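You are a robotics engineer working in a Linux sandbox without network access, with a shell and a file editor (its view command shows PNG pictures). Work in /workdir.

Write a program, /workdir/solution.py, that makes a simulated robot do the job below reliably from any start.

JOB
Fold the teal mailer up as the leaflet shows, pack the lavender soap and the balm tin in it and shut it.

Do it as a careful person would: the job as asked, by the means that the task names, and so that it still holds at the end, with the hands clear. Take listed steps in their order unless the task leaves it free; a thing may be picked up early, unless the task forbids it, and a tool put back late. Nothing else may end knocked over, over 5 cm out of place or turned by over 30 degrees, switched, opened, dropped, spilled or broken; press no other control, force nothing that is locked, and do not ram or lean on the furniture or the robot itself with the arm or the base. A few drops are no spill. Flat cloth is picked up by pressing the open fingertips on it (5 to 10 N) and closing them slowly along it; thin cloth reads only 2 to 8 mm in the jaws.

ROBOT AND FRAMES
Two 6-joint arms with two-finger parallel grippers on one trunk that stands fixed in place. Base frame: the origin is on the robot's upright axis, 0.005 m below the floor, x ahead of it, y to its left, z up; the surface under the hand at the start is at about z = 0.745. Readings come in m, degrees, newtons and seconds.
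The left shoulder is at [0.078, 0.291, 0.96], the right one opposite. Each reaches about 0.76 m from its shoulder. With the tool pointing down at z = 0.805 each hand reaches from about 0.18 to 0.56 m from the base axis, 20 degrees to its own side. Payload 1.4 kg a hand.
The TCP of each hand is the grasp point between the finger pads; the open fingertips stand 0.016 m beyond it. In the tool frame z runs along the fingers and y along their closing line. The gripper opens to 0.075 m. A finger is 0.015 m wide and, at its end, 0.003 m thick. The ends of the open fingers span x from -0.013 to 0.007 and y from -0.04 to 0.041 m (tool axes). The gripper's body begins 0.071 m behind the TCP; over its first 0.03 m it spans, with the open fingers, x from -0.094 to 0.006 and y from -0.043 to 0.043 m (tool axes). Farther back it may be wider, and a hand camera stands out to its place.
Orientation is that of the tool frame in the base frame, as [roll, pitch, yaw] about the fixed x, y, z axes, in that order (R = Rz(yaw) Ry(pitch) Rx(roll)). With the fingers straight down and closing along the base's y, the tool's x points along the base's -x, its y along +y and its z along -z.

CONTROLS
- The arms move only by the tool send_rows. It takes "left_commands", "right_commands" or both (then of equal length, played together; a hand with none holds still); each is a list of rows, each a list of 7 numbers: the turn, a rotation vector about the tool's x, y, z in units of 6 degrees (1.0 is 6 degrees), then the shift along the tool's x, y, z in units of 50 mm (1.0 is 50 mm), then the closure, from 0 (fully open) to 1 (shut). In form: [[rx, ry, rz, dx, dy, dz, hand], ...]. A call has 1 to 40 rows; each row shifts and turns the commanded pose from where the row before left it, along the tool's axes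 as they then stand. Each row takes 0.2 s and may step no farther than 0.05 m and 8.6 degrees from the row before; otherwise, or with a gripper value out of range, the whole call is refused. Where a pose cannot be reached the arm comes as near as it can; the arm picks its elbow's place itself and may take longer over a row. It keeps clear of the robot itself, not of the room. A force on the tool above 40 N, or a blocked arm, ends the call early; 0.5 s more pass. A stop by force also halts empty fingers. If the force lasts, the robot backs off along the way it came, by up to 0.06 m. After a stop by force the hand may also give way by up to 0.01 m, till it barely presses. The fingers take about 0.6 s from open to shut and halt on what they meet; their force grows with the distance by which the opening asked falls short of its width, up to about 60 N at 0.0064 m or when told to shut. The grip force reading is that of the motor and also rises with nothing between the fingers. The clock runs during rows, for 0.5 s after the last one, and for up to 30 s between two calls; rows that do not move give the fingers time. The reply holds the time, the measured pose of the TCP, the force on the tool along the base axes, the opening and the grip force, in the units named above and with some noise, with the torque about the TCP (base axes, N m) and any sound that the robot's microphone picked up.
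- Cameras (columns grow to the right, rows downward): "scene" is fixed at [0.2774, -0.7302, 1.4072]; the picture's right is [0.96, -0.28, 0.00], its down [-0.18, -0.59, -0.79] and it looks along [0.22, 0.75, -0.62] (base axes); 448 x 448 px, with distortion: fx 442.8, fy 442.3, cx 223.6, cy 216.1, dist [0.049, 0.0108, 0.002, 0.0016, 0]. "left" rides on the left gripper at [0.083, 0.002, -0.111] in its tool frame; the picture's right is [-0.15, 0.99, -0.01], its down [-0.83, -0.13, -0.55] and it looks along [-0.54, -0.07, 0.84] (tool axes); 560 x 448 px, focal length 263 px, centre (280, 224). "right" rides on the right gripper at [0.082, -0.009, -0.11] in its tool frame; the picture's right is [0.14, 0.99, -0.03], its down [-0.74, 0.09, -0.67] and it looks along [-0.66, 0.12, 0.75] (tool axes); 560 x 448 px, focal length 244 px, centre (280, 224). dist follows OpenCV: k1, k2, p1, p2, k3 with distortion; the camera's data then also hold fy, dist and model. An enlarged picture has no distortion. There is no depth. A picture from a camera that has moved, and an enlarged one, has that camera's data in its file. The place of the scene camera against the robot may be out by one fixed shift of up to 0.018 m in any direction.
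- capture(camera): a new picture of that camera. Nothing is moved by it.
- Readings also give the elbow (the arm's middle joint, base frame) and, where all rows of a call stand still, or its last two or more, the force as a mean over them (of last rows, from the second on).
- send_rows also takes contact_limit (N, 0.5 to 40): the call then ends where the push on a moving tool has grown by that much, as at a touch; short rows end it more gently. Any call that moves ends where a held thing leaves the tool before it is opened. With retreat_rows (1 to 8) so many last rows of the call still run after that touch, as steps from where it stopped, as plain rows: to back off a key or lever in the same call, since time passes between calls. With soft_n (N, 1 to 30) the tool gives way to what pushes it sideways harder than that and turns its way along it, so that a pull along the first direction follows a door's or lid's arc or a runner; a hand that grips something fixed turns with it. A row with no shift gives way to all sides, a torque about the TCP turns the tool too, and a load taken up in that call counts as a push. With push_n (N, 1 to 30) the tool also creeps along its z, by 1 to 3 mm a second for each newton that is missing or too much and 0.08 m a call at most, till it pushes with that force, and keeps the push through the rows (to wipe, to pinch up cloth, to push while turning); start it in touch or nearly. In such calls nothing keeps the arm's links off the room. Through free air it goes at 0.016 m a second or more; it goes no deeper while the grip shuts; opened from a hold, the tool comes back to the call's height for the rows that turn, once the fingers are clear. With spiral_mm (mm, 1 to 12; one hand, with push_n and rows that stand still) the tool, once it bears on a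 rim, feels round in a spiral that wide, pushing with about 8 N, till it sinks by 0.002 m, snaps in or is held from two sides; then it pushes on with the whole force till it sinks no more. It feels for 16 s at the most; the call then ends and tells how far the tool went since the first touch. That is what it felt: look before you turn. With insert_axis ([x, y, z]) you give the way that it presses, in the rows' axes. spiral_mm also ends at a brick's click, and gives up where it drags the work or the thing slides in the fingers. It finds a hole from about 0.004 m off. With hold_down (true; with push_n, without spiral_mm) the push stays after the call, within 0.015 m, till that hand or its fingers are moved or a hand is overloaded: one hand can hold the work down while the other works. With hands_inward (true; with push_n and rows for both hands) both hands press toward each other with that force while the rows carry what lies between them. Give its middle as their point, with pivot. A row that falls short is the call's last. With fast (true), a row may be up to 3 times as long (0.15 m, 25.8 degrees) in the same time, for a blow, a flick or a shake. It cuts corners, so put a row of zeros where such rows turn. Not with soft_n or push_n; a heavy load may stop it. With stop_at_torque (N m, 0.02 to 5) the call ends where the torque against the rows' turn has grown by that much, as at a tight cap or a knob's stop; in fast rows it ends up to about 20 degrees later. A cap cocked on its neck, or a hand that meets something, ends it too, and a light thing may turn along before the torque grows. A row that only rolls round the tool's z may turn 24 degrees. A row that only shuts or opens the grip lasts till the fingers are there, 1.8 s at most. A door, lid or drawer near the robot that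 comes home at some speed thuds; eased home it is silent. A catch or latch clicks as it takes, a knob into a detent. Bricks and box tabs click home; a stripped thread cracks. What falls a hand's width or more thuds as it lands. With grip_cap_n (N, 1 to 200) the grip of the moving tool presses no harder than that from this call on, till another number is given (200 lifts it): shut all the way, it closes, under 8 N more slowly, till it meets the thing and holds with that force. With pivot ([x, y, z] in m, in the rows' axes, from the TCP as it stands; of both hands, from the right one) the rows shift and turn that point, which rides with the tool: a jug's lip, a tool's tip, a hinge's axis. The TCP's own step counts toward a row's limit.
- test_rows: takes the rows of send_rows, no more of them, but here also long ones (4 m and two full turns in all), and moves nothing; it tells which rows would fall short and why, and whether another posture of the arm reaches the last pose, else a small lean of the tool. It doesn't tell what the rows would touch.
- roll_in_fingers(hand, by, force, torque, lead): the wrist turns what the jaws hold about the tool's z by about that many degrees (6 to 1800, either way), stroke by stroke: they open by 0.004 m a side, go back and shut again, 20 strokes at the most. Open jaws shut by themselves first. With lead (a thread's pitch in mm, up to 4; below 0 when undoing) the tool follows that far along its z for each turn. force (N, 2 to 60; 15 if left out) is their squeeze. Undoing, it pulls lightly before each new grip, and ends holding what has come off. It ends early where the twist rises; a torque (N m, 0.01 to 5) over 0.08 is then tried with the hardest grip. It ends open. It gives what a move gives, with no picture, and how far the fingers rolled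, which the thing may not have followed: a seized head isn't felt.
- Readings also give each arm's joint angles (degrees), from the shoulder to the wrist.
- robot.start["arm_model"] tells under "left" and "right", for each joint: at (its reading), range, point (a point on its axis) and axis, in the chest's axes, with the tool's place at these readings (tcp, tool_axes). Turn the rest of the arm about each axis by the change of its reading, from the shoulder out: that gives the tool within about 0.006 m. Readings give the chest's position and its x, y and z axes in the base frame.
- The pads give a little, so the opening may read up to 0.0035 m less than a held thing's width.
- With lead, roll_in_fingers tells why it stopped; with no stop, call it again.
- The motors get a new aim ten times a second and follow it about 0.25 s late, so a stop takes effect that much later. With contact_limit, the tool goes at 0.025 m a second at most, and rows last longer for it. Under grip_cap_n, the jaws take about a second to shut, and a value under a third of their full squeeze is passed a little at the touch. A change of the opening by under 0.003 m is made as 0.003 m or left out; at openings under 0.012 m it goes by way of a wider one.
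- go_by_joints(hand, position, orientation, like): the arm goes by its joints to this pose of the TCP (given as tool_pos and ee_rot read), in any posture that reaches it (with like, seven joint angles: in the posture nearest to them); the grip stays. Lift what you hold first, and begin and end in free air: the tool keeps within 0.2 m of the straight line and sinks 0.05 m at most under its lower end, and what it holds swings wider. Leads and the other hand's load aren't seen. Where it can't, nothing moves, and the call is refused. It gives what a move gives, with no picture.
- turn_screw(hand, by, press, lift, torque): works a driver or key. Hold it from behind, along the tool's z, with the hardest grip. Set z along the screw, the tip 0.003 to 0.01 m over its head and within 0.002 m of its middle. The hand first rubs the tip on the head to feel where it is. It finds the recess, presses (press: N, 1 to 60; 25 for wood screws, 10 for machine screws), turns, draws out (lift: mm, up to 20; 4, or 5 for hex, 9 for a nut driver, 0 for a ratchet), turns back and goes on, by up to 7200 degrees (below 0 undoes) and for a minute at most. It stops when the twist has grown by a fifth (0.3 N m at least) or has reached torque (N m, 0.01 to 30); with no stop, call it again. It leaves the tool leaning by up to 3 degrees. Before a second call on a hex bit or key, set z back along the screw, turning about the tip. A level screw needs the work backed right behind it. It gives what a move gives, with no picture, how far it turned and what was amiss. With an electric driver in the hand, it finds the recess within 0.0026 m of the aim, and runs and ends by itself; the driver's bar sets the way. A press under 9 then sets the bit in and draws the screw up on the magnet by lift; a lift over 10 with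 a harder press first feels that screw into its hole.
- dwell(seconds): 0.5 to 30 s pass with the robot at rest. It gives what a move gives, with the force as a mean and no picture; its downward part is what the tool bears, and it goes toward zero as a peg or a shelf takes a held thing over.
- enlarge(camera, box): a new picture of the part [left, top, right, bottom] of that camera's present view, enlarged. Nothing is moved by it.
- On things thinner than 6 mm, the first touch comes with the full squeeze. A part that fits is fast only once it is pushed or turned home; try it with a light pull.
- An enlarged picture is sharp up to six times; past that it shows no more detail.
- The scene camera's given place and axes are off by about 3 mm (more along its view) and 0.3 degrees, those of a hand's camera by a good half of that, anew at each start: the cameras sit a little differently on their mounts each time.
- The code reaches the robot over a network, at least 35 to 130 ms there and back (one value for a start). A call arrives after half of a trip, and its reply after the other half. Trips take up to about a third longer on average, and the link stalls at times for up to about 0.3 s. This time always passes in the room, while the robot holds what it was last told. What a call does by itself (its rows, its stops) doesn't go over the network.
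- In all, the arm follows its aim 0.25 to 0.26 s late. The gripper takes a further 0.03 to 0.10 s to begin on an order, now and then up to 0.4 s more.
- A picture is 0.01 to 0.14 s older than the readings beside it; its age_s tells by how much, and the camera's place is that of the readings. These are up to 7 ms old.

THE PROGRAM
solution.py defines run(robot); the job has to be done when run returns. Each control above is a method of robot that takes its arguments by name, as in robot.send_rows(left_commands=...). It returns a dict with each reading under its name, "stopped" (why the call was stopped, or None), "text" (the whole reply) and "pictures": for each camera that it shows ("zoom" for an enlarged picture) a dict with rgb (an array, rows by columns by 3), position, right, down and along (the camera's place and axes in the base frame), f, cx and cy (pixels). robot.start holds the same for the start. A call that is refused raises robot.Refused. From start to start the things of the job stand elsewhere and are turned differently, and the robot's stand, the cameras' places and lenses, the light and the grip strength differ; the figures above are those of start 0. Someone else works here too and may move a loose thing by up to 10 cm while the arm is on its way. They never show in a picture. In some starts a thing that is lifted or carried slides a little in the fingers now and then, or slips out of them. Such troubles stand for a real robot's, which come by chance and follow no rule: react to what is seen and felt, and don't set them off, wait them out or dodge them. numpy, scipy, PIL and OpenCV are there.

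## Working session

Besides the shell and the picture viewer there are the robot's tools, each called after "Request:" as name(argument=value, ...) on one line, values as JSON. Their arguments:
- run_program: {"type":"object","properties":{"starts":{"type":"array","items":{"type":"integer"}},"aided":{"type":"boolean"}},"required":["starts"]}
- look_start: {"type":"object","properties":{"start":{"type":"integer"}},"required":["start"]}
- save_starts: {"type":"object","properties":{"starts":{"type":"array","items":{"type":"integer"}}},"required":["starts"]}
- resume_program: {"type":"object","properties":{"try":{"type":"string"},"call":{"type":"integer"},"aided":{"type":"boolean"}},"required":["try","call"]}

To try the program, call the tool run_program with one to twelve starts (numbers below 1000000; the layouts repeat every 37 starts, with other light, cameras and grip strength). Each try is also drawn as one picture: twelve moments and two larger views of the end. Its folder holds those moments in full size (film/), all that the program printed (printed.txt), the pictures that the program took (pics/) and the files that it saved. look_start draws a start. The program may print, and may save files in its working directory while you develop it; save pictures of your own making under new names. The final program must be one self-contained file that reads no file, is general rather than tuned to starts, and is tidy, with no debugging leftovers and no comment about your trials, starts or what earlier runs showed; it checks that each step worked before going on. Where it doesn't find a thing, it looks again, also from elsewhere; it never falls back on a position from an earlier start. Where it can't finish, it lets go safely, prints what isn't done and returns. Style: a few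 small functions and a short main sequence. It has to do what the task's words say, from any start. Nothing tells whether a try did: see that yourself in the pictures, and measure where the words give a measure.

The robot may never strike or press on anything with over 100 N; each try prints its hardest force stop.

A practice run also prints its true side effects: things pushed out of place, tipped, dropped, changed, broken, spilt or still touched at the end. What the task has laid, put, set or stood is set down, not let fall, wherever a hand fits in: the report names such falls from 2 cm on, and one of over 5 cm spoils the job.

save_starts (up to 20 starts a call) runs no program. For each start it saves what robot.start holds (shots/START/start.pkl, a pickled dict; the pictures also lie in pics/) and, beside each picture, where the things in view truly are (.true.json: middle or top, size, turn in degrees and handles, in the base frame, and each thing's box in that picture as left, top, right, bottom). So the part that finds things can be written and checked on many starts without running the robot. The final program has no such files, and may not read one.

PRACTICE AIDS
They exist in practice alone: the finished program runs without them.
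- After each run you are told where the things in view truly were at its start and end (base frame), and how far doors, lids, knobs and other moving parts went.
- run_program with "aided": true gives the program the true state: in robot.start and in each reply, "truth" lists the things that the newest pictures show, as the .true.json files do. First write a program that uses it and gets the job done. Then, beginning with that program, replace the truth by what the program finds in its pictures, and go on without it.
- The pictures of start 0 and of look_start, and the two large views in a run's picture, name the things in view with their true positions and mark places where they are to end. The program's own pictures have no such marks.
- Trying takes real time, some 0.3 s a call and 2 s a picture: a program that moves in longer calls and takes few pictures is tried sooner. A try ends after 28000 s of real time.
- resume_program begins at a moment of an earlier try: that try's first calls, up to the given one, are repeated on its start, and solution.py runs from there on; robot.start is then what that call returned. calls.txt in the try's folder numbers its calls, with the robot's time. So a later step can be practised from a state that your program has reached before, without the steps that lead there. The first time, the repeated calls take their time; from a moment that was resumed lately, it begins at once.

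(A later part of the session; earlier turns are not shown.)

```bash
cd /workdir && cat src/a_head* src/b_arm*
```

```text
"""Folds a roll-end mailer, packs a soap and a tin in it and shuts it."""
import re
from collections import namedtuple
from contextlib import suppress
from copy import copy

import cv2
import numpy as np
from scipy.linalg import block_diag
from scipy.ndimage import map_coordinates
from scipy.spatial.transform import Rotation

X, Y, Z = np.eye(3)
ZERO = np.zeros(3)
MM = 0.001
SIDE = {"left": 1, "right": -1}
OTHER = {"left": "right", "right": "left"}


class Failure(Exception):
    """A step that could not be done."""


def require(condition, trouble):
    if not condition:
        raise Failure(trouble)


def checked(trouble, tries=3):
    """Has a step repeated till it tells that it has worked; if it never does, it fails with these words."""
    def decorate(step):
        def repeated(*args):
            for _ in range(tries):
                if result := step(*args):
                    return result
            raise Failure(trouble)
        return repeated
    return decorate


def unit(v):
    return np.asarray(v, float) / np.linalg.norm(v)


def rot(axis, degrees):
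    x, y, z = unit(axis)
    k = np.array([[0, -z, y], [z, 0, -x], [-y, x, 0]])
    a = np.radians(degrees)
    return np.eye(3) + np.sin(a) * k + (1 - np.cos(a)) * k @ k


def rotvec(matrix):
    return Rotation.from_matrix(matrix).as_rotvec()


def matrix(vector):
    return Rotation.from_rotvec(vector).as_matrix()


def tool(along, camera):
    """The tool's axes with the fingers pointing along one vector and the camera toward the other."""
    z = unit(along)
    x = unit(camera - z * (camera @ z))
    return np.column_stack([x, np.cross(z, x), z])


def wrap(degrees):
    return (degrees + 180) % 360 - 180


def shifts(axes):
    """The twists of a millimetre's shift along each axis."""
    return np.hstack([axes * MM, 0 * axes])


def turns(axes, points):
    """The twists of a degree's turn about each axis."""
    return np.radians(np.hstack([np.cross(points, axes), axes]))


# ---------------------------------------------------------------- arms

# A waypoint: fingertips' place, tool axes, jaw opening (mm), and the load to exert there.
Way = namedtuple("Way", "tip axes gap force torque", defaults=(None, None, ZERO, ZERO))


class Arm:
    """One arm: its kinematics, the errors of its readings, and rows that allow for its soft joints."""

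    JOINTS = [0, 1, 3, 4, 5, 6]
    TIP = np.array([0, 0, 0.016])
    PALM = np.array([0.006, 0, -0.077])
    CAMERA = np.array([0.1, 0, -0.14])
    MOTOR = np.array([-0.03, 0, -0.135])
    STIFFNESS = np.array([80, 80, 80, 10, 10, 10.0])
    IDLE_FRICTION = np.array([0.6, 0.36, 0.42, 0.15, 0.165, 0.14])
    LOAD_FRICTION = np.array([0.18, 0.18, 0.18, 0.1, 0.12, 0.12])
    USUAL_ERRORS = np.r_[np.zeros(6), -0.15, 0.04, 0.04, 0.3, 0.1, 0.3, 0.1, 0.3]

    def __init__(self, name, start):
        model, chest = start["arm_model"][name], np.array([0, 0, 0.96])
        self.name = name
        self.zero = np.radians(model["at"])[self.JOINTS]
        self.limits = np.radians(model["range"])[self.JOINTS] + [0.03, -0.03]
        self.limits[2, 0] = np.radians(21)
        self.points = np.array(model["point"])[self.JOINTS] + chest
        self.axes = [unit(model["axis"][j]) for j in self.JOINTS]
        self.tcp = np.array(model["tcp"]) + chest
        self.tool = matrix(rotvec(np.array(model["tool_axes"]).T))
        self.errors, self.gap = self.USUAL_ERRORS, 75
        self.read(start)
        self.give_in()
        self.command = self.pose

    def read(self, reply):
        self.pose = (np.array(reply[self.name + "_tool_pos"]),
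                     Rotation.from_euler("xyz", reply[self.name + "_ee_rot"], degrees=True).as_matrix())
        self.angles = reply[self.name + "_joint angles"]
        self.q = self.inverse(*self.pose, np.radians(self.angles)[self.JOINTS])
        self.opening = reply[self.name + "_finger_gap"] / MM
        self.force = np.array(reply[self.name + "_wrist_force"])

    def give_in(self):
        """Takes the measured pose as the goal."""
        self.wanted, self.goal = (*self.pose, self.gap), self.q.copy()
        self.heading, self.trim, self.load = np.zeros((3, 6))

    def forward(self, q):
        """The TCP, the tool's axes, and each joint's point and axis."""
        turn, shift, points, axes = np.eye(3), np.zeros(3), [], []
        for axis, point, angle in zip(self.axes, self.points, np.degrees(q - self.zero)):
            points.append(turn @ point + shift)
            axes.append(turn @ axis)
            turn = turn @ rot(axis, angle)
            shift = points[-1] - turn @ point
        return turn @ self.tcp + shift, turn @ self.tool, np.array(points), np.array(axes)

    def jacobian(self, q):
        tcp, frame, points, axes = self.forward(q)
        return np.vstack([np.cross(axes, tcp + frame @ self.TIP - points).T, axes.T])

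    def inverse(self, tcp, frame, q):
        q = np.array(q, float)
        for _ in range(40):
            now, turned, points, axes = self.forward(q)
            miss = np.r_[tcp - now, rotvec(frame @ turned.T)]
            if np.abs(miss).max() < 1e-6:
                break
            jac = np.vstack([np.cross(axes, now - points).T, axes.T])
            step = np.linalg.solve(jac.T @ jac + 1e-7 * np.eye(6), jac.T @ miss)
            q += step * min(1, 0.4 / np.abs(step).max())
        return q

    def gravity(self, q):
        """The torque of the arm's weight on each joint."""
        tcp, frame, p, axes = self.forward(q)
        centres = np.array([(p[1] + p[2]) / 2, (p[2] + p[3]) / 2, p[4], p[5], tcp + frame @ [-0.04, 0, -0.09]])
        weights = 9.8 * np.array([1.5, 1, 0.45, 0.4, 0.7])
        moments = np.array([weights[max(j - 1, 0):] @ (centres[max(j - 1, 0):] - p[j]) for j in range(6)])
        return moments[:, 0] * axes[:, 1] - moments[:, 1] * axes[:, 0]

    def error_terms(self, q, heading):
        """How offsets, backlash and sag under gravity turn the joints away from their readings."""
        load = self.gravity(q)
        return np.radians(np.hstack([np.eye(6), np.diag(heading)[:, :1], np.diag(load)[:, 1:5],
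                                     np.diag(np.tanh(load / 0.05))[:, 3:]]))

    def corrected(self, q, heading):
        tcp, frame = self.forward(q + self.error_terms(q, heading) @ self.errors)[:2]
        return Way(tcp + frame @ self.TIP, frame)

    @property
    def now(self):
        return self.corrected(self.q, self.heading)

    @property
    def aim(self):
        return self.corrected(self.goal, np.zeros(6))

    def solve(self, tip, frame, near=None):
        """The joint readings at which the fingertips are truly at this pose."""
        if near is None:
            out = tip - 0.25 * frame[:, 2] - self.points[0]
            near = np.r_[np.arctan2(out[1], out[0]), np.radians([35, 95, 45, 90, 0])]
            twist = self.forward(near)[1].T @ frame
            near[5] = np.arctan2(twist[1, 0] - twist[0, 1], twist[0, 0] + twist[1, 1]) * self.axes[5] @ self.tool[:, 2]
        q = true = self.inverse(tip - frame @ self.TIP, frame, near)
        for _ in range(2):
            q = true - self.error_terms(q, np.zeros(6)) @ self.errors
        return q

    def margin(self, tip, frame):
        """Degrees left to the nearest joint limit or to the trunk at this pose; below zero it is out of reach."""
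        q = self.solve(tip, frame)
        if np.linalg.norm(self.corrected(q, np.zeros(6)).tip - tip) > 3 * MM:
            return -90
        camera, motor = tip + frame @ self.CAMERA, tip + frame @ self.MOTOR
        space = min(camera[0] - 0.14, np.hypot(motor[0], max(abs(motor[1]) - 0.38, 0)) - 0.235)
        return min(self.leeway(q), space / (2 * MM))

    def leeway(self, q):
        return np.degrees(min((q - self.limits[:, 0]).min(), (self.limits[:, 1] - q).min()))

    def order(self, q):
        """The pose to command so that the joints get to q against their friction and the load."""
        heading = np.clip(self.heading + (q - self.goal) / np.radians(0.1), -1, 1)
        self.trim = self.trim * np.clip(1 - np.abs(heading - self.heading), 0, 1) * np.exp(-np.abs(q - self.goal) / 0.2)
        self.heading, self.goal = heading, q
        torque = self.jacobian(q).T @ self.load
        friction = self.IDLE_FRICTION + self.LOAD_FRICTION * np.abs(torque - self.gravity(q))
        lead = (torque + friction * heading) / self.STIFFNESS + self.trim
        self.wanted = (*self.forward(np.clip(q + lead, *self.limits.T))[:2], self.gap)
        return self.wanted

    def nudge(self):
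        """An order that takes up what the joints have stopped short of their goal."""
        miss = self.goal - self.q
        miss[0] -= np.radians(self.errors[6]) * self.heading[0]
        off = np.abs(miss) > np.radians(0.1)
        self.trim = np.where(off, np.where(np.sign(miss) == self.heading, self.trim + 0.8 * miss, 0), self.trim)
        self.heading = np.where(off, np.sign(miss), self.heading)
        return self.order(self.goal)

    def row(self, tcp, frame, gap):
        """The row toward an order, no longer than a row may be."""
        place, axes = self.command
        turn, shift = rotvec(axes.T @ frame), axes.T @ (tcp - place)
        part = 1 / max(1, np.linalg.norm(turn) / np.radians(8.5), np.linalg.norm(shift) / 0.049)
        self.command = (place + axes @ shift * part, axes @ matrix(turn * part))
        return [float(v) for v in (*np.degrees(turn * part) / 6, *shift * part / 0.05, 1 - gap / 75)]

    @property
    def behind(self):
        return not all(np.allclose(a, b) for a, b in zip(self.command, self.wanted))


class Rig:
    """Both arms, moved through waypoints."""

    def __init__(self, robot):
        self.robot, self.clicks = robot, 0
        self.arms = {hand: Arm(hand, robot.start) for hand in SIDE}

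    def __getitem__(self, hand):
        return self.arms[hand]

    def read(self, reply):
        for arm in self.arms.values():
            arm.read(reply)
        self.clicks += reply.get("heard", "").count("click")

    def play(self, orders, **options):
        """One call; gives why it ended early, if it did."""
        reply = self.robot.send_rows(**{hand + "_commands": [self[hand].row(*order) for order in some]
                                        for hand, some in orders.items()}, **options)
        self.read(reply)
        trouble = reply["stopped"] or next((str(reply[key]) for key in reply if "out of reach" in key), None)
        if trouble:
            self.anchor()
        return trouble

    def anchor(self):
        """Sets the commanded poses anew, after an early end has left them unknown."""
        for hand, arm in self.arms.items():
            place, axes = arm.command = arm.pose
            angles = Rotation.from_matrix(axes).as_euler("xyz", degrees=True)
            with suppress(self.robot.Refused):
                self.read(self.robot.go_by_joints(hand=hand, position=place.tolist(), orientation=angles.tolist(),
                                                  like=arm.angles))

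    def send(self, orders, **options):
        """Plays the orders, going on after harmless interruptions; tells whether they ran to their end."""
        setbacks = 0
        while orders and setbacks < 6:
            trouble = self.play({hand: some[:40] for hand, some in orders.items()}, **options)
            options, done = {}, 40
            if trouble:
                setbacks += 1
                row = re.search(r"row (\d+)", trouble)
                if not row or "stopped" in trouble and "left the tool" not in trouble:
                    break
                done = int(row[1]) + (0 if "stopped" in trouble else setbacks)
            count = max(map(len, orders.values())) - done
            orders = {hand: orders.get(hand, [])[done:] or [arm.wanted] * max(count, 1)
                      for hand, arm in self.arms.items() if arm.behind or hand in orders and count > 0}
        for hand in orders:
            self[hand].give_in()
        return not orders

    def move_both(self, paths, step=25, turn=6, **options):
        """Moves the hands in straight lines and in step, by at most so many mm and degrees a row."""
        orders = {hand: [] for hand in paths}
        for ways in zip(*paths.values()):
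            legs, count = [], 1
            for hand, way in zip(paths, ways):
                arm, start = self[hand], self[hand].aim
                shift = ZERO if way.tip is None else way.tip - start.tip
                twist = ZERO if way.axes is None else rotvec(start.axes.T @ way.axes)
                arm.gap = arm.gap if way.gap is None else way.gap
                legs.append((arm, start, shift, twist, arm.load, np.r_[way.force, way.torque]))
                count = max(count, np.linalg.norm(shift) / MM / step, np.degrees(np.linalg.norm(twist)) / turn)
            for arm, start, shift, twist, before, after in legs:
                for t in np.linspace(0, 1, int(np.ceil(count - 0.05)) + 1)[1:]:
                    arm.load = before + t * (after - before)
                    q = arm.solve(start.tip + t * shift, start.axes @ matrix(t * twist), arm.goal)
                    if arm.leeway(q) < -4:
                        raise Failure(f"the {arm.name} hand cannot reach {start.tip + t * shift}")
                    orders[arm.name].append(arm.order(q))
        return self.send(orders, **options)

    def move(self, hand, *ways, **options):
        return self.move_both({hand: ways}, **options)

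    def swing_both(self, paths):
        """Moves the hands through free air by their joints."""
        orders = {hand: [] for hand in paths}
        for ways in zip(*paths.values()):
            legs = [(self[hand], self[hand].goal, self[hand].solve(way.tip, way.axes), way.gap)
                    for hand, way in zip(paths, ways)]
            count = 1
            for arm, start, end, _ in legs:
                poses = [arm.forward(start + t * (end - start)) for t in np.linspace(0, 1, 5)]
                for a, b in zip(poses, poses[1:]):
                    count = max(count, 4 * np.linalg.norm(b[0] - a[0]) / 0.035,
                                4 * np.degrees(np.linalg.norm(rotvec(a[1].T @ b[1]))) / 7.5)
            for arm, start, end, gap in legs:
                arm.gap, arm.load = arm.gap if gap is None else gap, np.zeros(6)
                orders[arm.name] += map(arm.order, np.linspace(start, end, int(count) + 2)[1:])
        return self.send(orders)

    def swing(self, hand, *ways):
        return self.swing_both({hand: ways})

    def shift(self, hand, by, gap=None, **options):
        return self.move(hand, Way(self[hand].aim.tip + by, gap=gap), **options)

    def settle(self, *hands, within=1.2):
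        for _ in range(3):
            late = [h for h in hands if np.linalg.norm(self[h].now.tip - self[h].aim.tip) > within * MM]
            if late:
                self.send({hand: [self[hand].nudge()] for hand in late})

    def wait(self, seconds):
        self.read(self.robot.dwell(seconds=seconds))

    def jaws(self, hand, gap, **options):
        """Opens or shuts the jaws where they are; gives the opening that they reach."""
        arm = self[hand]
        arm.gap, arm.wanted = gap, (*arm.wanted[:2], gap)
        self.send({hand: [arm.wanted]}, **options)
        return arm.opening
```

```bash
cd /workdir && cat src/c_mailer.py src/d_eyes.py src/f_main.py
```

```text
# ---------------------------------------------------------------- the mailer's shape

def cut_out():
    """The blank's panels: parent, a point on the crease, the crease's axis, and the outline (mm).

    x runs to the mailer's right and y toward its lid. A side panel's name ends in the sign of its x.
    """
    def whole(half):
        return half + [(-x, y) for x, y in half[::-1]]

    panels = {
        "base": (None, None, None, whole([(88.3, -56.5), (88.3, 56.5)])),
        "front": ("base", -56.5 * Y, -X, whole([(4, -111.3), (9, -115), (11, -121.5), (85, -121.5), (85, -56.5)])),
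        "back": ("base", 56.5 * Y, X, whole([(85, 56.5), (85, 121.4)])),
        "lid": ("back", 121.4 * Y, X, whole([(77, 121.4), (77, 231.1)])),
        "tuck": ("lid", 231.1 * Y, X,
                 whole([(72.3, 231.1), (72.3, 270), (70.5, 278), (66.5, 284.5), (60, 288.7), (52, 290.3)])),
    }
    ear = [(85, 60), (134, 60), (137.5, 64), (137.5, 103.5), (113, 117.3), (85, 119.3)]
    for s in (1, -1):
        for name, parent, crease, outline in (
                ("front ear", "front", 85, [(x, -y) for x, y in ear[::-1]]),
                ("back ear", "back", 85, ear),
                ("outer", "base", 88.3, [(88.3, -57.8), (153.3, -57.8), (153.3, 57.8), (88.3, 57.8)]),
                ("top", ("outer", s), 153.3, [(153.3, -53.5), (160, -53.5), (160, 53.5), (153.3, 53.5)]),
                ("inner", ("top", s), 160, [(160, -53.3), (223.5, -50.5), (223.5, 50.5), (160, 53.3)]),
                ("wing", "lid", 77, [(77, 124.5), (95, 130), (104, 135.6), (116, 147.3), (132.7, 171),
                                     (132.7, 205.3), (77, 224.5)])):
            panels[name, s] = (parent, s * crease * X, -s * Y, [(s * x, y) for x, y in outline][::s])
    return panels


def carries(crease, panel):
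    return panel == crease or panel is not None and carries(crease, PANELS[panel][0])


def rims():
    """Points along the panels' outlines: each one's panel, place, and step to the next."""
    rows = []
    for number, panel in enumerate(PANELS.values()):
        corners = np.c_[panel[3], np.zeros(len(panel[3]))] * MM
        for a, b in zip(corners, np.roll(corners, -1, 0)):
            count = int(np.linalg.norm(b - a) / (5 * MM)) + 1
            rows += [(number, a + (b - a) * i / count, (b - a) / count) for i in range(count)]
    return [np.array(column) for column in zip(*rows)]


PANELS = cut_out()
CREASES = list(PANELS)[1:]
RIM_PANEL, RIM_PLACE, RIM_STEP = rims()
MOVES_WITH = np.array([[True] * 4 + [carries(crease, panel) for crease in CREASES] for panel in PANELS])


class Mailer:
    """Where the mailer is, and how far each crease is folded (degrees)."""

    def __init__(self, centre, yaw, folds=(), tilt=np.eye(3)):
        self.centre, self.yaw, self.tilt = np.array(centre, float), yaw, tilt
        self.folds = {**dict.fromkeys(CREASES, 0), **dict(folds)}
        self.frames = {"base": (rot(Z, yaw) @ tilt, self.centre)}

    def changed(self, by):
        """The mailer with its place (mm), its yaw and its folds changed by these amounts."""
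        return Mailer(self.centre + by[:3] * MM, self.yaw + by[3], zip(CREASES, list(self.folds.values()) + by[4:]))

    def folded(self, folds):
        return Mailer(self.centre, self.yaw, {**self.folds, **folds}, self.tilt)

    def apart(self, other):
        """How far the two differ in place (mm) and in yaw."""
        return np.array([np.linalg.norm(self.centre - other.centre) / MM, abs(wrap(self.yaw - other.yaw))])

    def tipped(self, point, axis, angle):
        """The mailer turned about a line that is given in its own axes."""
        tilt = self.tilt @ rot(axis, angle)
        return Mailer(self.at(*point) - rot(Z, self.yaw) @ tilt @ point * MM, self.yaw, self.folds, tilt)

    def frame(self, panel="base"):
        if panel not in self.frames:
            parent, crease, axis, _ = PANELS[panel]
            axes, origin = self.frame(parent)
            turned = axes @ rot(axis, self.folds[panel])
            self.frames[panel] = turned, origin + (axes - turned) @ crease * MM
        return self.frames[panel]

    def twists(self):
        """The motion that one unit of each amount of `changed` gives."""
        hinges = [(self.axes(panel) @ PANELS[panel][2], self.at(*PANELS[panel][1], panel)) for panel in CREASES]
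        return np.vstack([shifts(np.eye(3)), turns(Z, self.centre), turns(*map(np.array, zip(*hinges)))])

    def axes(self, panel="base"):
        return self.frame(panel)[0]

    def at(self, x, y, z=0, panel="base"):
        """Where a point of the flat blank (mm) is when it rides with that panel."""
        axes, origin = self.frame(panel)
        return origin + axes @ np.array([x, y, z]) * MM


def on_blank(x, y):
    return any(cv2.pointPolygonTest(np.float32(panel[3]), (x, y), False) >= 0 for panel in PANELS.values())


# Places well inside the flat blank's outline.
SPOTS = MM * np.array([(x, y, 0) for x in range(-210, 211, 15) for y in range(-105, 280, 15)
                       if all(on_blank(x + i, y + j) for i in (-12, 12) for j in (-12, 12))])


# ---------------------------------------------------------------- seeing

class View:
    """A picture, the pose of its camera, and which of its pixels show the mailer or the table."""

    def __init__(self, picture, arm=None):
        self.arm, self.q, self.heading = (arm, arm.q, arm.heading) if arm else (None, None, None)
        holding = arm and (arm.load.any() or arm.opening > arm.gap + 1)
        self.doubt = np.repeat([3.5, 1.8] if holding else [1, 0.25] if arm else [1, 0.02], 3)
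        self.f, self.middle = picture["f"], np.array([picture["cx"], picture["cy"]]) - 0.5
        axes = matrix(rotvec(np.column_stack([picture["right"], picture["down"], picture["along"]])))
        self.given = self.position, self.axes = np.array(picture["position"]), axes
        self.rgb = cv2.GaussianBlur(np.float32(picture["rgb"]), (0, 0), 0.7)
        red, green, blue = np.moveaxis(self.rgb, 2, 0)
        self.hue = green - red
        self.teal = (self.hue > 0.13 * (green + red + 15)) & (blue > red) & (blue - green < 1.2 * self.hue)
        warm = red - blue > 0.13 * (red + blue + 15)
        self.wood = warm & (red - blue > 0.4 * np.median(np.r_[(red - blue)[warm], 0]))

    def place(self, errors):
        """Corrects the camera's pose by these errors; gives the twist that one unit of each stands for."""
        self.position, self.axes = self.given
        twists = np.zeros((0, 6))
        if self.arm:
            terms = self.arm.error_terms(self.q, self.heading)
            tcp, frame = self.arm.forward(self.q)[:2]
            true_tcp, true_frame, points, axes = self.arm.forward(self.q + terms @ errors[6:])
            turn = true_frame @ frame.T
            self.position, self.axes = true_tcp + turn @ (self.position - tcp), turn @ self.axes
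            twists = np.degrees(terms.T) @ turns(axes, points)
        self.nudge(errors[:6])
        return np.vstack([self.twists(), twists])

    def twists(self):
        return np.vstack([shifts(self.axes.T), turns(self.axes.T, self.position)])

    def nudge(self, by):
        """Shifts (mm) and turns (degrees) the camera along its own axes."""
        self.position, self.axes = self.position + self.axes @ by[:3] * MM, self.axes @ matrix(np.radians(by[3:]))

    def project(self, points):
        local = (points - self.position) @ self.axes
        depth = np.maximum(local[..., 2:], 0.01)
        return self.middle + self.f * local[..., :2] / depth, depth[..., 0]

    def on_level(self, pixels, z):
        rays = np.c_[(pixels - self.middle) / self.f, np.ones(len(pixels))] @ self.axes.T
        return self.position + rays * (z - self.position[2]) / np.minimum(rays[:, 2:], -0.01)

    def silhouette(self, box):
        """The mailer's mask in this picture, and its rims on the faces that are turned to the camera."""
        axes, origins = (np.array(part) for part in zip(*map(box.frame, PANELS)))
        facing = np.sign(np.sum((self.position - origins) * axes[..., 2], 1))[RIM_PANEL, None]
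        points = origins[RIM_PANEL] + np.einsum("nij,nj->ni", axes[RIM_PANEL], RIM_PLACE + facing * 1.5 * MM * Z)
        steps = np.einsum("nij,nj->ni", axes[RIM_PANEL], RIM_STEP)
        pixels, mask = np.int32(16 * self.project(points)[0]), np.zeros(self.teal.shape, np.uint8)
        for panel in range(len(PANELS)):
            cv2.fillPoly(mask, [pixels[RIM_PANEL == panel]], 1, shift=4)
        return mask, points + steps / 2, steps * facing

    def agreement(self, box):
        """The teal that the mailer's silhouette covers, less the table that it covers (cm2)."""
        inside = self.silhouette(box)[0] > 0
        pixel = self.project(box.centre)[1] / self.f * 100
        return (1.1 * self.teal[inside].sum() - 0.9 * self.wood[inside].sum() - 0.1 * inside.sum()) * pixel ** 2

    def misses(self, box, reach):
        """How far (mm) the seen outline lies outside the mailer's: misses, weights, and their slopes."""
        mask, points, steps = self.silhouette(box)
        pixels, depth = self.project(points)
        across = (self.project(points + steps)[0] - pixels) @ [[0, 1], [-1, 0]]
        length, size = np.linalg.norm(across, axis=1), depth / self.f / MM
        across /= length[:, None] + 1e-9
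        keep = (depth > 0.05) & (pixels > 4).all(1) & (pixels < np.array(mask.shape[::-1]) - 5).all(1)
        for out in (2, 2 + 2 / size[:, None], 2 + 4 / size[:, None]):
            keep &= sample(mask, pixels + out * across) == 0
        points, pixels, across, length, size = (a[keep] for a in (points, pixels, across, length, size))

        def along(image, offsets, order=0):
            return sample(image, pixels[:, None] + offsets[..., None] * across[:, None], order)

        stride = np.maximum(reach / size / 24, 0.25)
        teal = cv2.morphologyEx(np.uint8(self.teal), cv2.MORPH_CLOSE, np.ones((5, 5))) if reach > 12 else self.teal
        outward, inward = (along(teal, s * stride[:, None] * np.arange(24)) > 0 for s in (1, -1))
        miss = stride * (np.cumprod(outward, 1).sum(1) - np.cumprod(~inward, 1).sum(1))
        hue = along(self.hue, miss[:, None] + np.arange(-2.5, 3), 1)
        contrast = hue[:, :1] - hue[:, -1:]
        miss += np.where(contrast[:, 0] > 8, np.clip((hue - hue[:, -1:]) / np.maximum(contrast, 8), 0, 1).sum(1) - 3, 0)
        on_table = along(self.wood, np.maximum(miss, 0)[:, None] + [2, 4]).any(1)
        weight = np.select([on_table, miss > 0], [1, 0.5], 0.3 * np.exp(-(miss * size / 2.5) ** 2))
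        pull = np.c_[across, -np.sum(across * (pixels - self.middle), 1) / self.f] @ self.axes.T / MM
        wrench = np.hstack([pull, np.cross(points, pull)])
        return (miss * size, weight * length * size / 5, wrench @ box.twists().T * MOVES_WITH[RIM_PANEL[keep]],
                -wrench @ self.twists().T)


def sample(image, pixels, order=0):
    return map_coordinates(image, [pixels[..., 1], pixels[..., 0]], order=order)


# The mailer found, the information matrix, and how much of its outline (mm) was matched and missed.
Fit = namedtuple("Fit", "box information matched missed")


def fit(views, box, spread):
    """Fits the mailer's outline to the views. Spread tells how far off it and then each camera may be."""
    count = MOVES_WITH.shape[1]
    change = np.zeros(len(spread))
    poses = [(view.position, view.axes) for view in views]
    for scale in (20, 14, 10, 7, 5, 3.5, 2.5, 2, 1.5, 1.5):
        information, pull, matched, missed = np.zeros((len(spread),) * 2), 0, 0, 0
        for number, view in enumerate(views):
            miss, weight, by_box, by_camera = view.misses(box.changed(change[:count]), 4 * scale)
            slopes = np.hstack([by_box, np.kron(np.eye(len(views))[number], by_camera)])
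            matched, missed = matched + 5 * weight @ (abs(miss) < 2.5), missed + 5 * weight @ (abs(miss) >= 2.5)
            weighted = slopes.T * weight / (1 + (miss / scale) ** 2) / (2.5 * scale)
            information, pull = information + weighted @ slopes, pull + weighted @ miss
        prior = np.diag(np.maximum(spread, 1e-3) ** -2.0)
        change += np.linalg.solve(information + prior, pull - prior @ change) * (spread > 0)
        for view, pose, by in zip(views, poses, change[count:].reshape(-1, 6)):
            view.position, view.axes = pose
            view.nudge(by)
    return Fit(box.changed(change[:count]), information, matched, missed)


def search_blank(views, z):
    """The flat blank's place, roughly: where its outline covers the most teal and the least table."""
    cell, half = 5 * MM, 62
    grid = np.dstack([*np.mgrid[-0.2:1:cell, -0.8:0.8:cell], np.full((240, 320), z)])
    evidence = sum(sample(np.float32(view.teal) - view.wood, view.project(grid)[0]) for view in views)
    centres, found = grid[half:-half, half:-half], []
    for yaw in range(0, 360, 4):
        stencil = np.zeros((2 * half + 1,) * 2, np.float32)
        for panel in PANELS.values():
            cv2.fillPoly(stencil, [np.int32(panel[3] @ rot(Z, yaw)[1::-1, :2].T * MM / cell + half + 0.5)], 1)
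        score = cv2.matchTemplate(evidence, stencil, cv2.TM_CCORR)
        found.append((score.max(), yaw, centres.reshape(-1, 3)[score.argmax()]))
    _, yaw, centre = max(found, key=lambda entry: entry[0])
    return Mailer(centre, yaw)


Thing = namedtuple("Thing", "centre yaw")
HEIGHT = {"soap": 22 * MM, "tin": 18 * MM}


def sightings(view, name, floor):
    """Bright patches of the shape, size and colour of the soap's label or the tin's top."""
    red, green, blue = np.moveaxis(view.rgb, 2, 0)
    for image in (green, 1.5 * (green - blue) + 40 if name == "tin" else 400 * blue / (green + blue + 9) - 50):
        for level in range(40, 250, 7):
            for contour in cv2.findContours(np.uint8(image > level), cv2.RETR_LIST, cv2.CHAIN_APPROX_NONE)[0]:
                area = -cv2.contourArea(contour, True)
                if area < 80 or area < 0.8 * cv2.contourArea(cv2.convexHull(contour)):
                    continue
                rim = cv2.convexHull(np.float32(view.on_level(contour[:, 0], floor + HEIGHT[name])[:, :2] / MM))
                centre, sides, yaw = cv2.minAreaRect(rim)
                (short, long), filled = sorted(sides), cv2.contourArea(rim) / (np.prod(sides) + 1)
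                pixels = contour[:, 0] - contour[:, 0].mean(0)
                inside, beyond = (np.median([sample(c, contour[:, 0] + k * pixels) for c in (red, green, blue)], 1) + 5
                                  for k in (-0.15, 0.1))
                if name == "tin":
                    fits = 40 < short and long < min(62, 1.15 * short) and filled < 0.85 and inside[2] < 0.8 * min(inside[:2])
                else:
                    fits = (33 < short < 60 and 1.4 < long / short < 2.1 and filled > 0.86 and beyond[2] > 0.98 * beyond[1]
                            and beyond[0] > 0.85 * beyond[1])
                if fits:
                    yield Thing(np.r_[np.array(centre) * MM, floor], yaw + 90 * (sides[0] < sides[1]))


def spot(view, name, floor):
    """The thing as this view shows it, or None."""
    things = [thing for thing in sightings(view, name, floor) if 0.1 < thing.centre[0] < 0.72 and abs(thing.centre[1]) < 0.7]
    alike = max(([b for b in things if np.linalg.norm(a.centre - b.centre) < 4 * MM] for a in things), key=len, default=[])
    return alike[len(alike) // 2] if len(alike) > 1 else None


class Eyes:
    """Keeps track of the mailer, and learns from the flat blank how far off the cameras and the arms are."""

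    PARTS = {"scene": slice(0, 6), "left": slice(6, 26), "right": slice(26, 46)}
    HAND_SPREAD = [2, 2, 2, 0.2, 0.2, 0.2, 1, 1, 1, 2, 2, 2, 0.08, 0.04, 0.04, 0.2, 0.2, 0.3, 0.2, 0.3]

    def __init__(self, rig):
        self.rig, self.box = rig, Mailer([0.38, 0, 0.744], 0)
        self.things, self.latest = dict.fromkeys(HEIGHT), []
        self.overview = View(rig.robot.start["pictures"]["scene"])
        self.errors = np.r_[np.zeros(12), Arm.USUAL_ERRORS, np.zeros(6), Arm.USUAL_ERRORS]
        self.covariance = np.diag(np.square([10, 10, 10, 0.3, 0.3, 0.3] + 2 * self.HAND_SPREAD))

    @property
    def floor(self):
        return self.box.centre[2] - 1.5 * MM

    def view(self, camera, centre=None, radius=None):
        """A new picture: of a hand's camera, or of the scene camera round that place."""
        if camera in SIDE:
            view = View(self.rig.robot.capture(camera=camera)["pictures"][camera], self.rig[camera])
        else:
            pixel, depth = self.overview.project(centre)
            half, size = self.overview.f * radius / depth, self.overview.teal.shape[::-1]
            part = np.clip([pixel - half, pixel + half], 0, size).astype(int).ravel().tolist()
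            view = View(self.rig.robot.enlarge(camera=camera, box=part)["pictures"]["zoom"])
        view.place(self.errors[self.PARTS[camera]])
        return view

    def views(self, centre, radius):
        return [self.view(camera, centre, radius) for camera in self.PARTS]

    def calibrate(self, views):
        """Improves the errors' estimate by views of the flat blank; tells whether they show enough of it."""
        blank, measured = self.box, []
        for view in views:
            found = fit([view], blank, np.r_[np.zeros(20), np.repeat([20, 4], 3)])
            if found.matched > 2 * found.missed + 150:
                jitter = np.diag(np.repeat([0.7, 0.13 if view.arm else 0.02], 3) ** 2)
                weight = np.linalg.inv(np.linalg.inv(found.information[20:, 20:] + 1e-3 * np.eye(6)) + jitter)
                measured.append((view, blank.axes().T @ (view.position - blank.centre), blank.axes().T @ view.axes, weight))
        if any(sum(entry[0].arm is arm for entry in measured) < 2 for arm in self.rig.arms.values()):
            return False
        prior, change = np.linalg.inv(block_diag(self.covariance, np.diag([900, 900, 100, 25]))), np.zeros(50)
        for tolerance in (100, 50, 25, 12, 6, 4, 4, 4):
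            box = blank.changed(np.r_[change[46:], np.zeros(len(CREASES))])
            information, pull = prior, -prior @ change
            for view, position, axes, weight in measured:
                part, twists = self.PARTS[view.arm.name if view.arm else "scene"], np.zeros((50, 6))
                twists[part], twists[46:] = view.place(self.errors[part] + change[part]), -box.twists()[:4]
                slopes = np.linalg.solve(view.twists().T, twists.T)
                miss = np.r_[view.axes.T @ (box.at(*position / MM) - view.position) / MM,
                             np.degrees(rotvec(view.axes.T @ box.axes() @ axes))]
                weighted = slopes.T @ weight / (1 + miss @ weight @ miss / tolerance ** 2)
                information, pull = information + weighted @ slopes, pull + weighted @ miss
            change += np.linalg.solve(information, pull)
        self.box, self.errors, self.covariance = box, self.errors + change[:46], np.linalg.inv(information)[:46, :46]
        for hand in SIDE:
            self.rig[hand].errors = self.errors[self.PARTS[hand]][6:]
        return True

    def look(self, expected, *more):
        """Finds the mailer near the state that it is expected in, or farther off if it has been moved."""
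        moved, turned = expected.apart(self.box)
        play = [min(4 + abs(angle - self.box.folds[crease]) / 2, 10) if angle and crease in ("front", "back", "lid") else 0
                for crease, angle in expected.folds.items()]
        self.latest = views = [*self.views(expected.at(0, 30, 40), 0.33), *more]
        spread = np.concatenate([[10 + moved / 5] * 2, [0, 4 + turned / 5], play, *(view.doubt for view in views)])
        found = fit(list(map(copy, views)), expected, spread)
        if found.missed > 0.4 * found.matched or found.box.apart(expected)[0] > 18:
            around = [expected.changed(np.r_[x, y, np.zeros(18)]) for x in range(-100, 101, 20) for y in range(-100, 101, 20)]
            other = fit(list(map(copy, views)), max(around, key=self.agreement), spread)
            found = max(found, other, key=lambda entry: entry.matched - entry.missed / 2 - entry.box.apart(expected)[0])
        self.box = found.box
        return self.box

    def agreement(self, box):
        return sum(view.agreement(box) for view in self.latest)

    def judge(self, crease, *angles):
        """A crease's angle: one of these if the last look clearly speaks for it, else the expected one."""
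        other = max((self.box.folded({crease: angle}) for angle in angles), key=self.agreement)
        if self.agreement(other) > self.agreement(self.box) + 3:
            self.box = other
        return self.box.folds[crease]

    def find_blank(self):
        self.box = search_blank(self.views(self.box.centre, 0.55), self.box.centre[2])
        return self.look(self.box)

    def notice(self, view, name):
        self.things[name] = spot(view, name, self.floor)
        return self.things[name]


# ---------------------------------------------------------------- the job

def lay_out(rig, eyes):
    park(rig, *SIDE)
    survey(rig, eyes, BLANK_OUTLOOKS[::2])
    for name in HEIGHT:
        set_aside(rig, eyes, name)
    line_up(rig, eyes)
    survey(rig, eyes, BLANK_OUTLOOKS)


def pack_both(rig, eyes):
    for name in HEIGHT:
        pack(rig, eyes, name)


def shut(rig, eyes):
    fold_wings(rig, eyes)
    tuck_in(rig, eyes)
    press_lid(rig, eyes)


def withdraw(rig, hand):
    """Takes the load off a hand, lets go, and draws it back."""
    arm = rig[hand]
    arm.give_in()
    rig.move(hand, arm.now)
    rig.jaws(hand, min(arm.opening + 20, 75))
    rig.move(hand, raised(back_off(arm.now, 80), 20), step=10)
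    park(rig, hand)


def run(robot):
    rig = Rig(robot)
    eyes = Eyes(rig)
    job = {"laying the blank out": lay_out, "folding the mailer up": fold_box,
           "packing the soap and the tin": pack_both, "shutting the lid": shut}
    try:
        for name in list(job):
            job[name](rig, eyes)
            del job[name]
    except (Failure, robot.Refused) as trouble:
        print(f"Stopped: {trouble}. Not done: {', '.join(job)}.")
        for hand in SIDE:
            with suppress(Failure, robot.Refused):
                withdraw(rig, hand)
```

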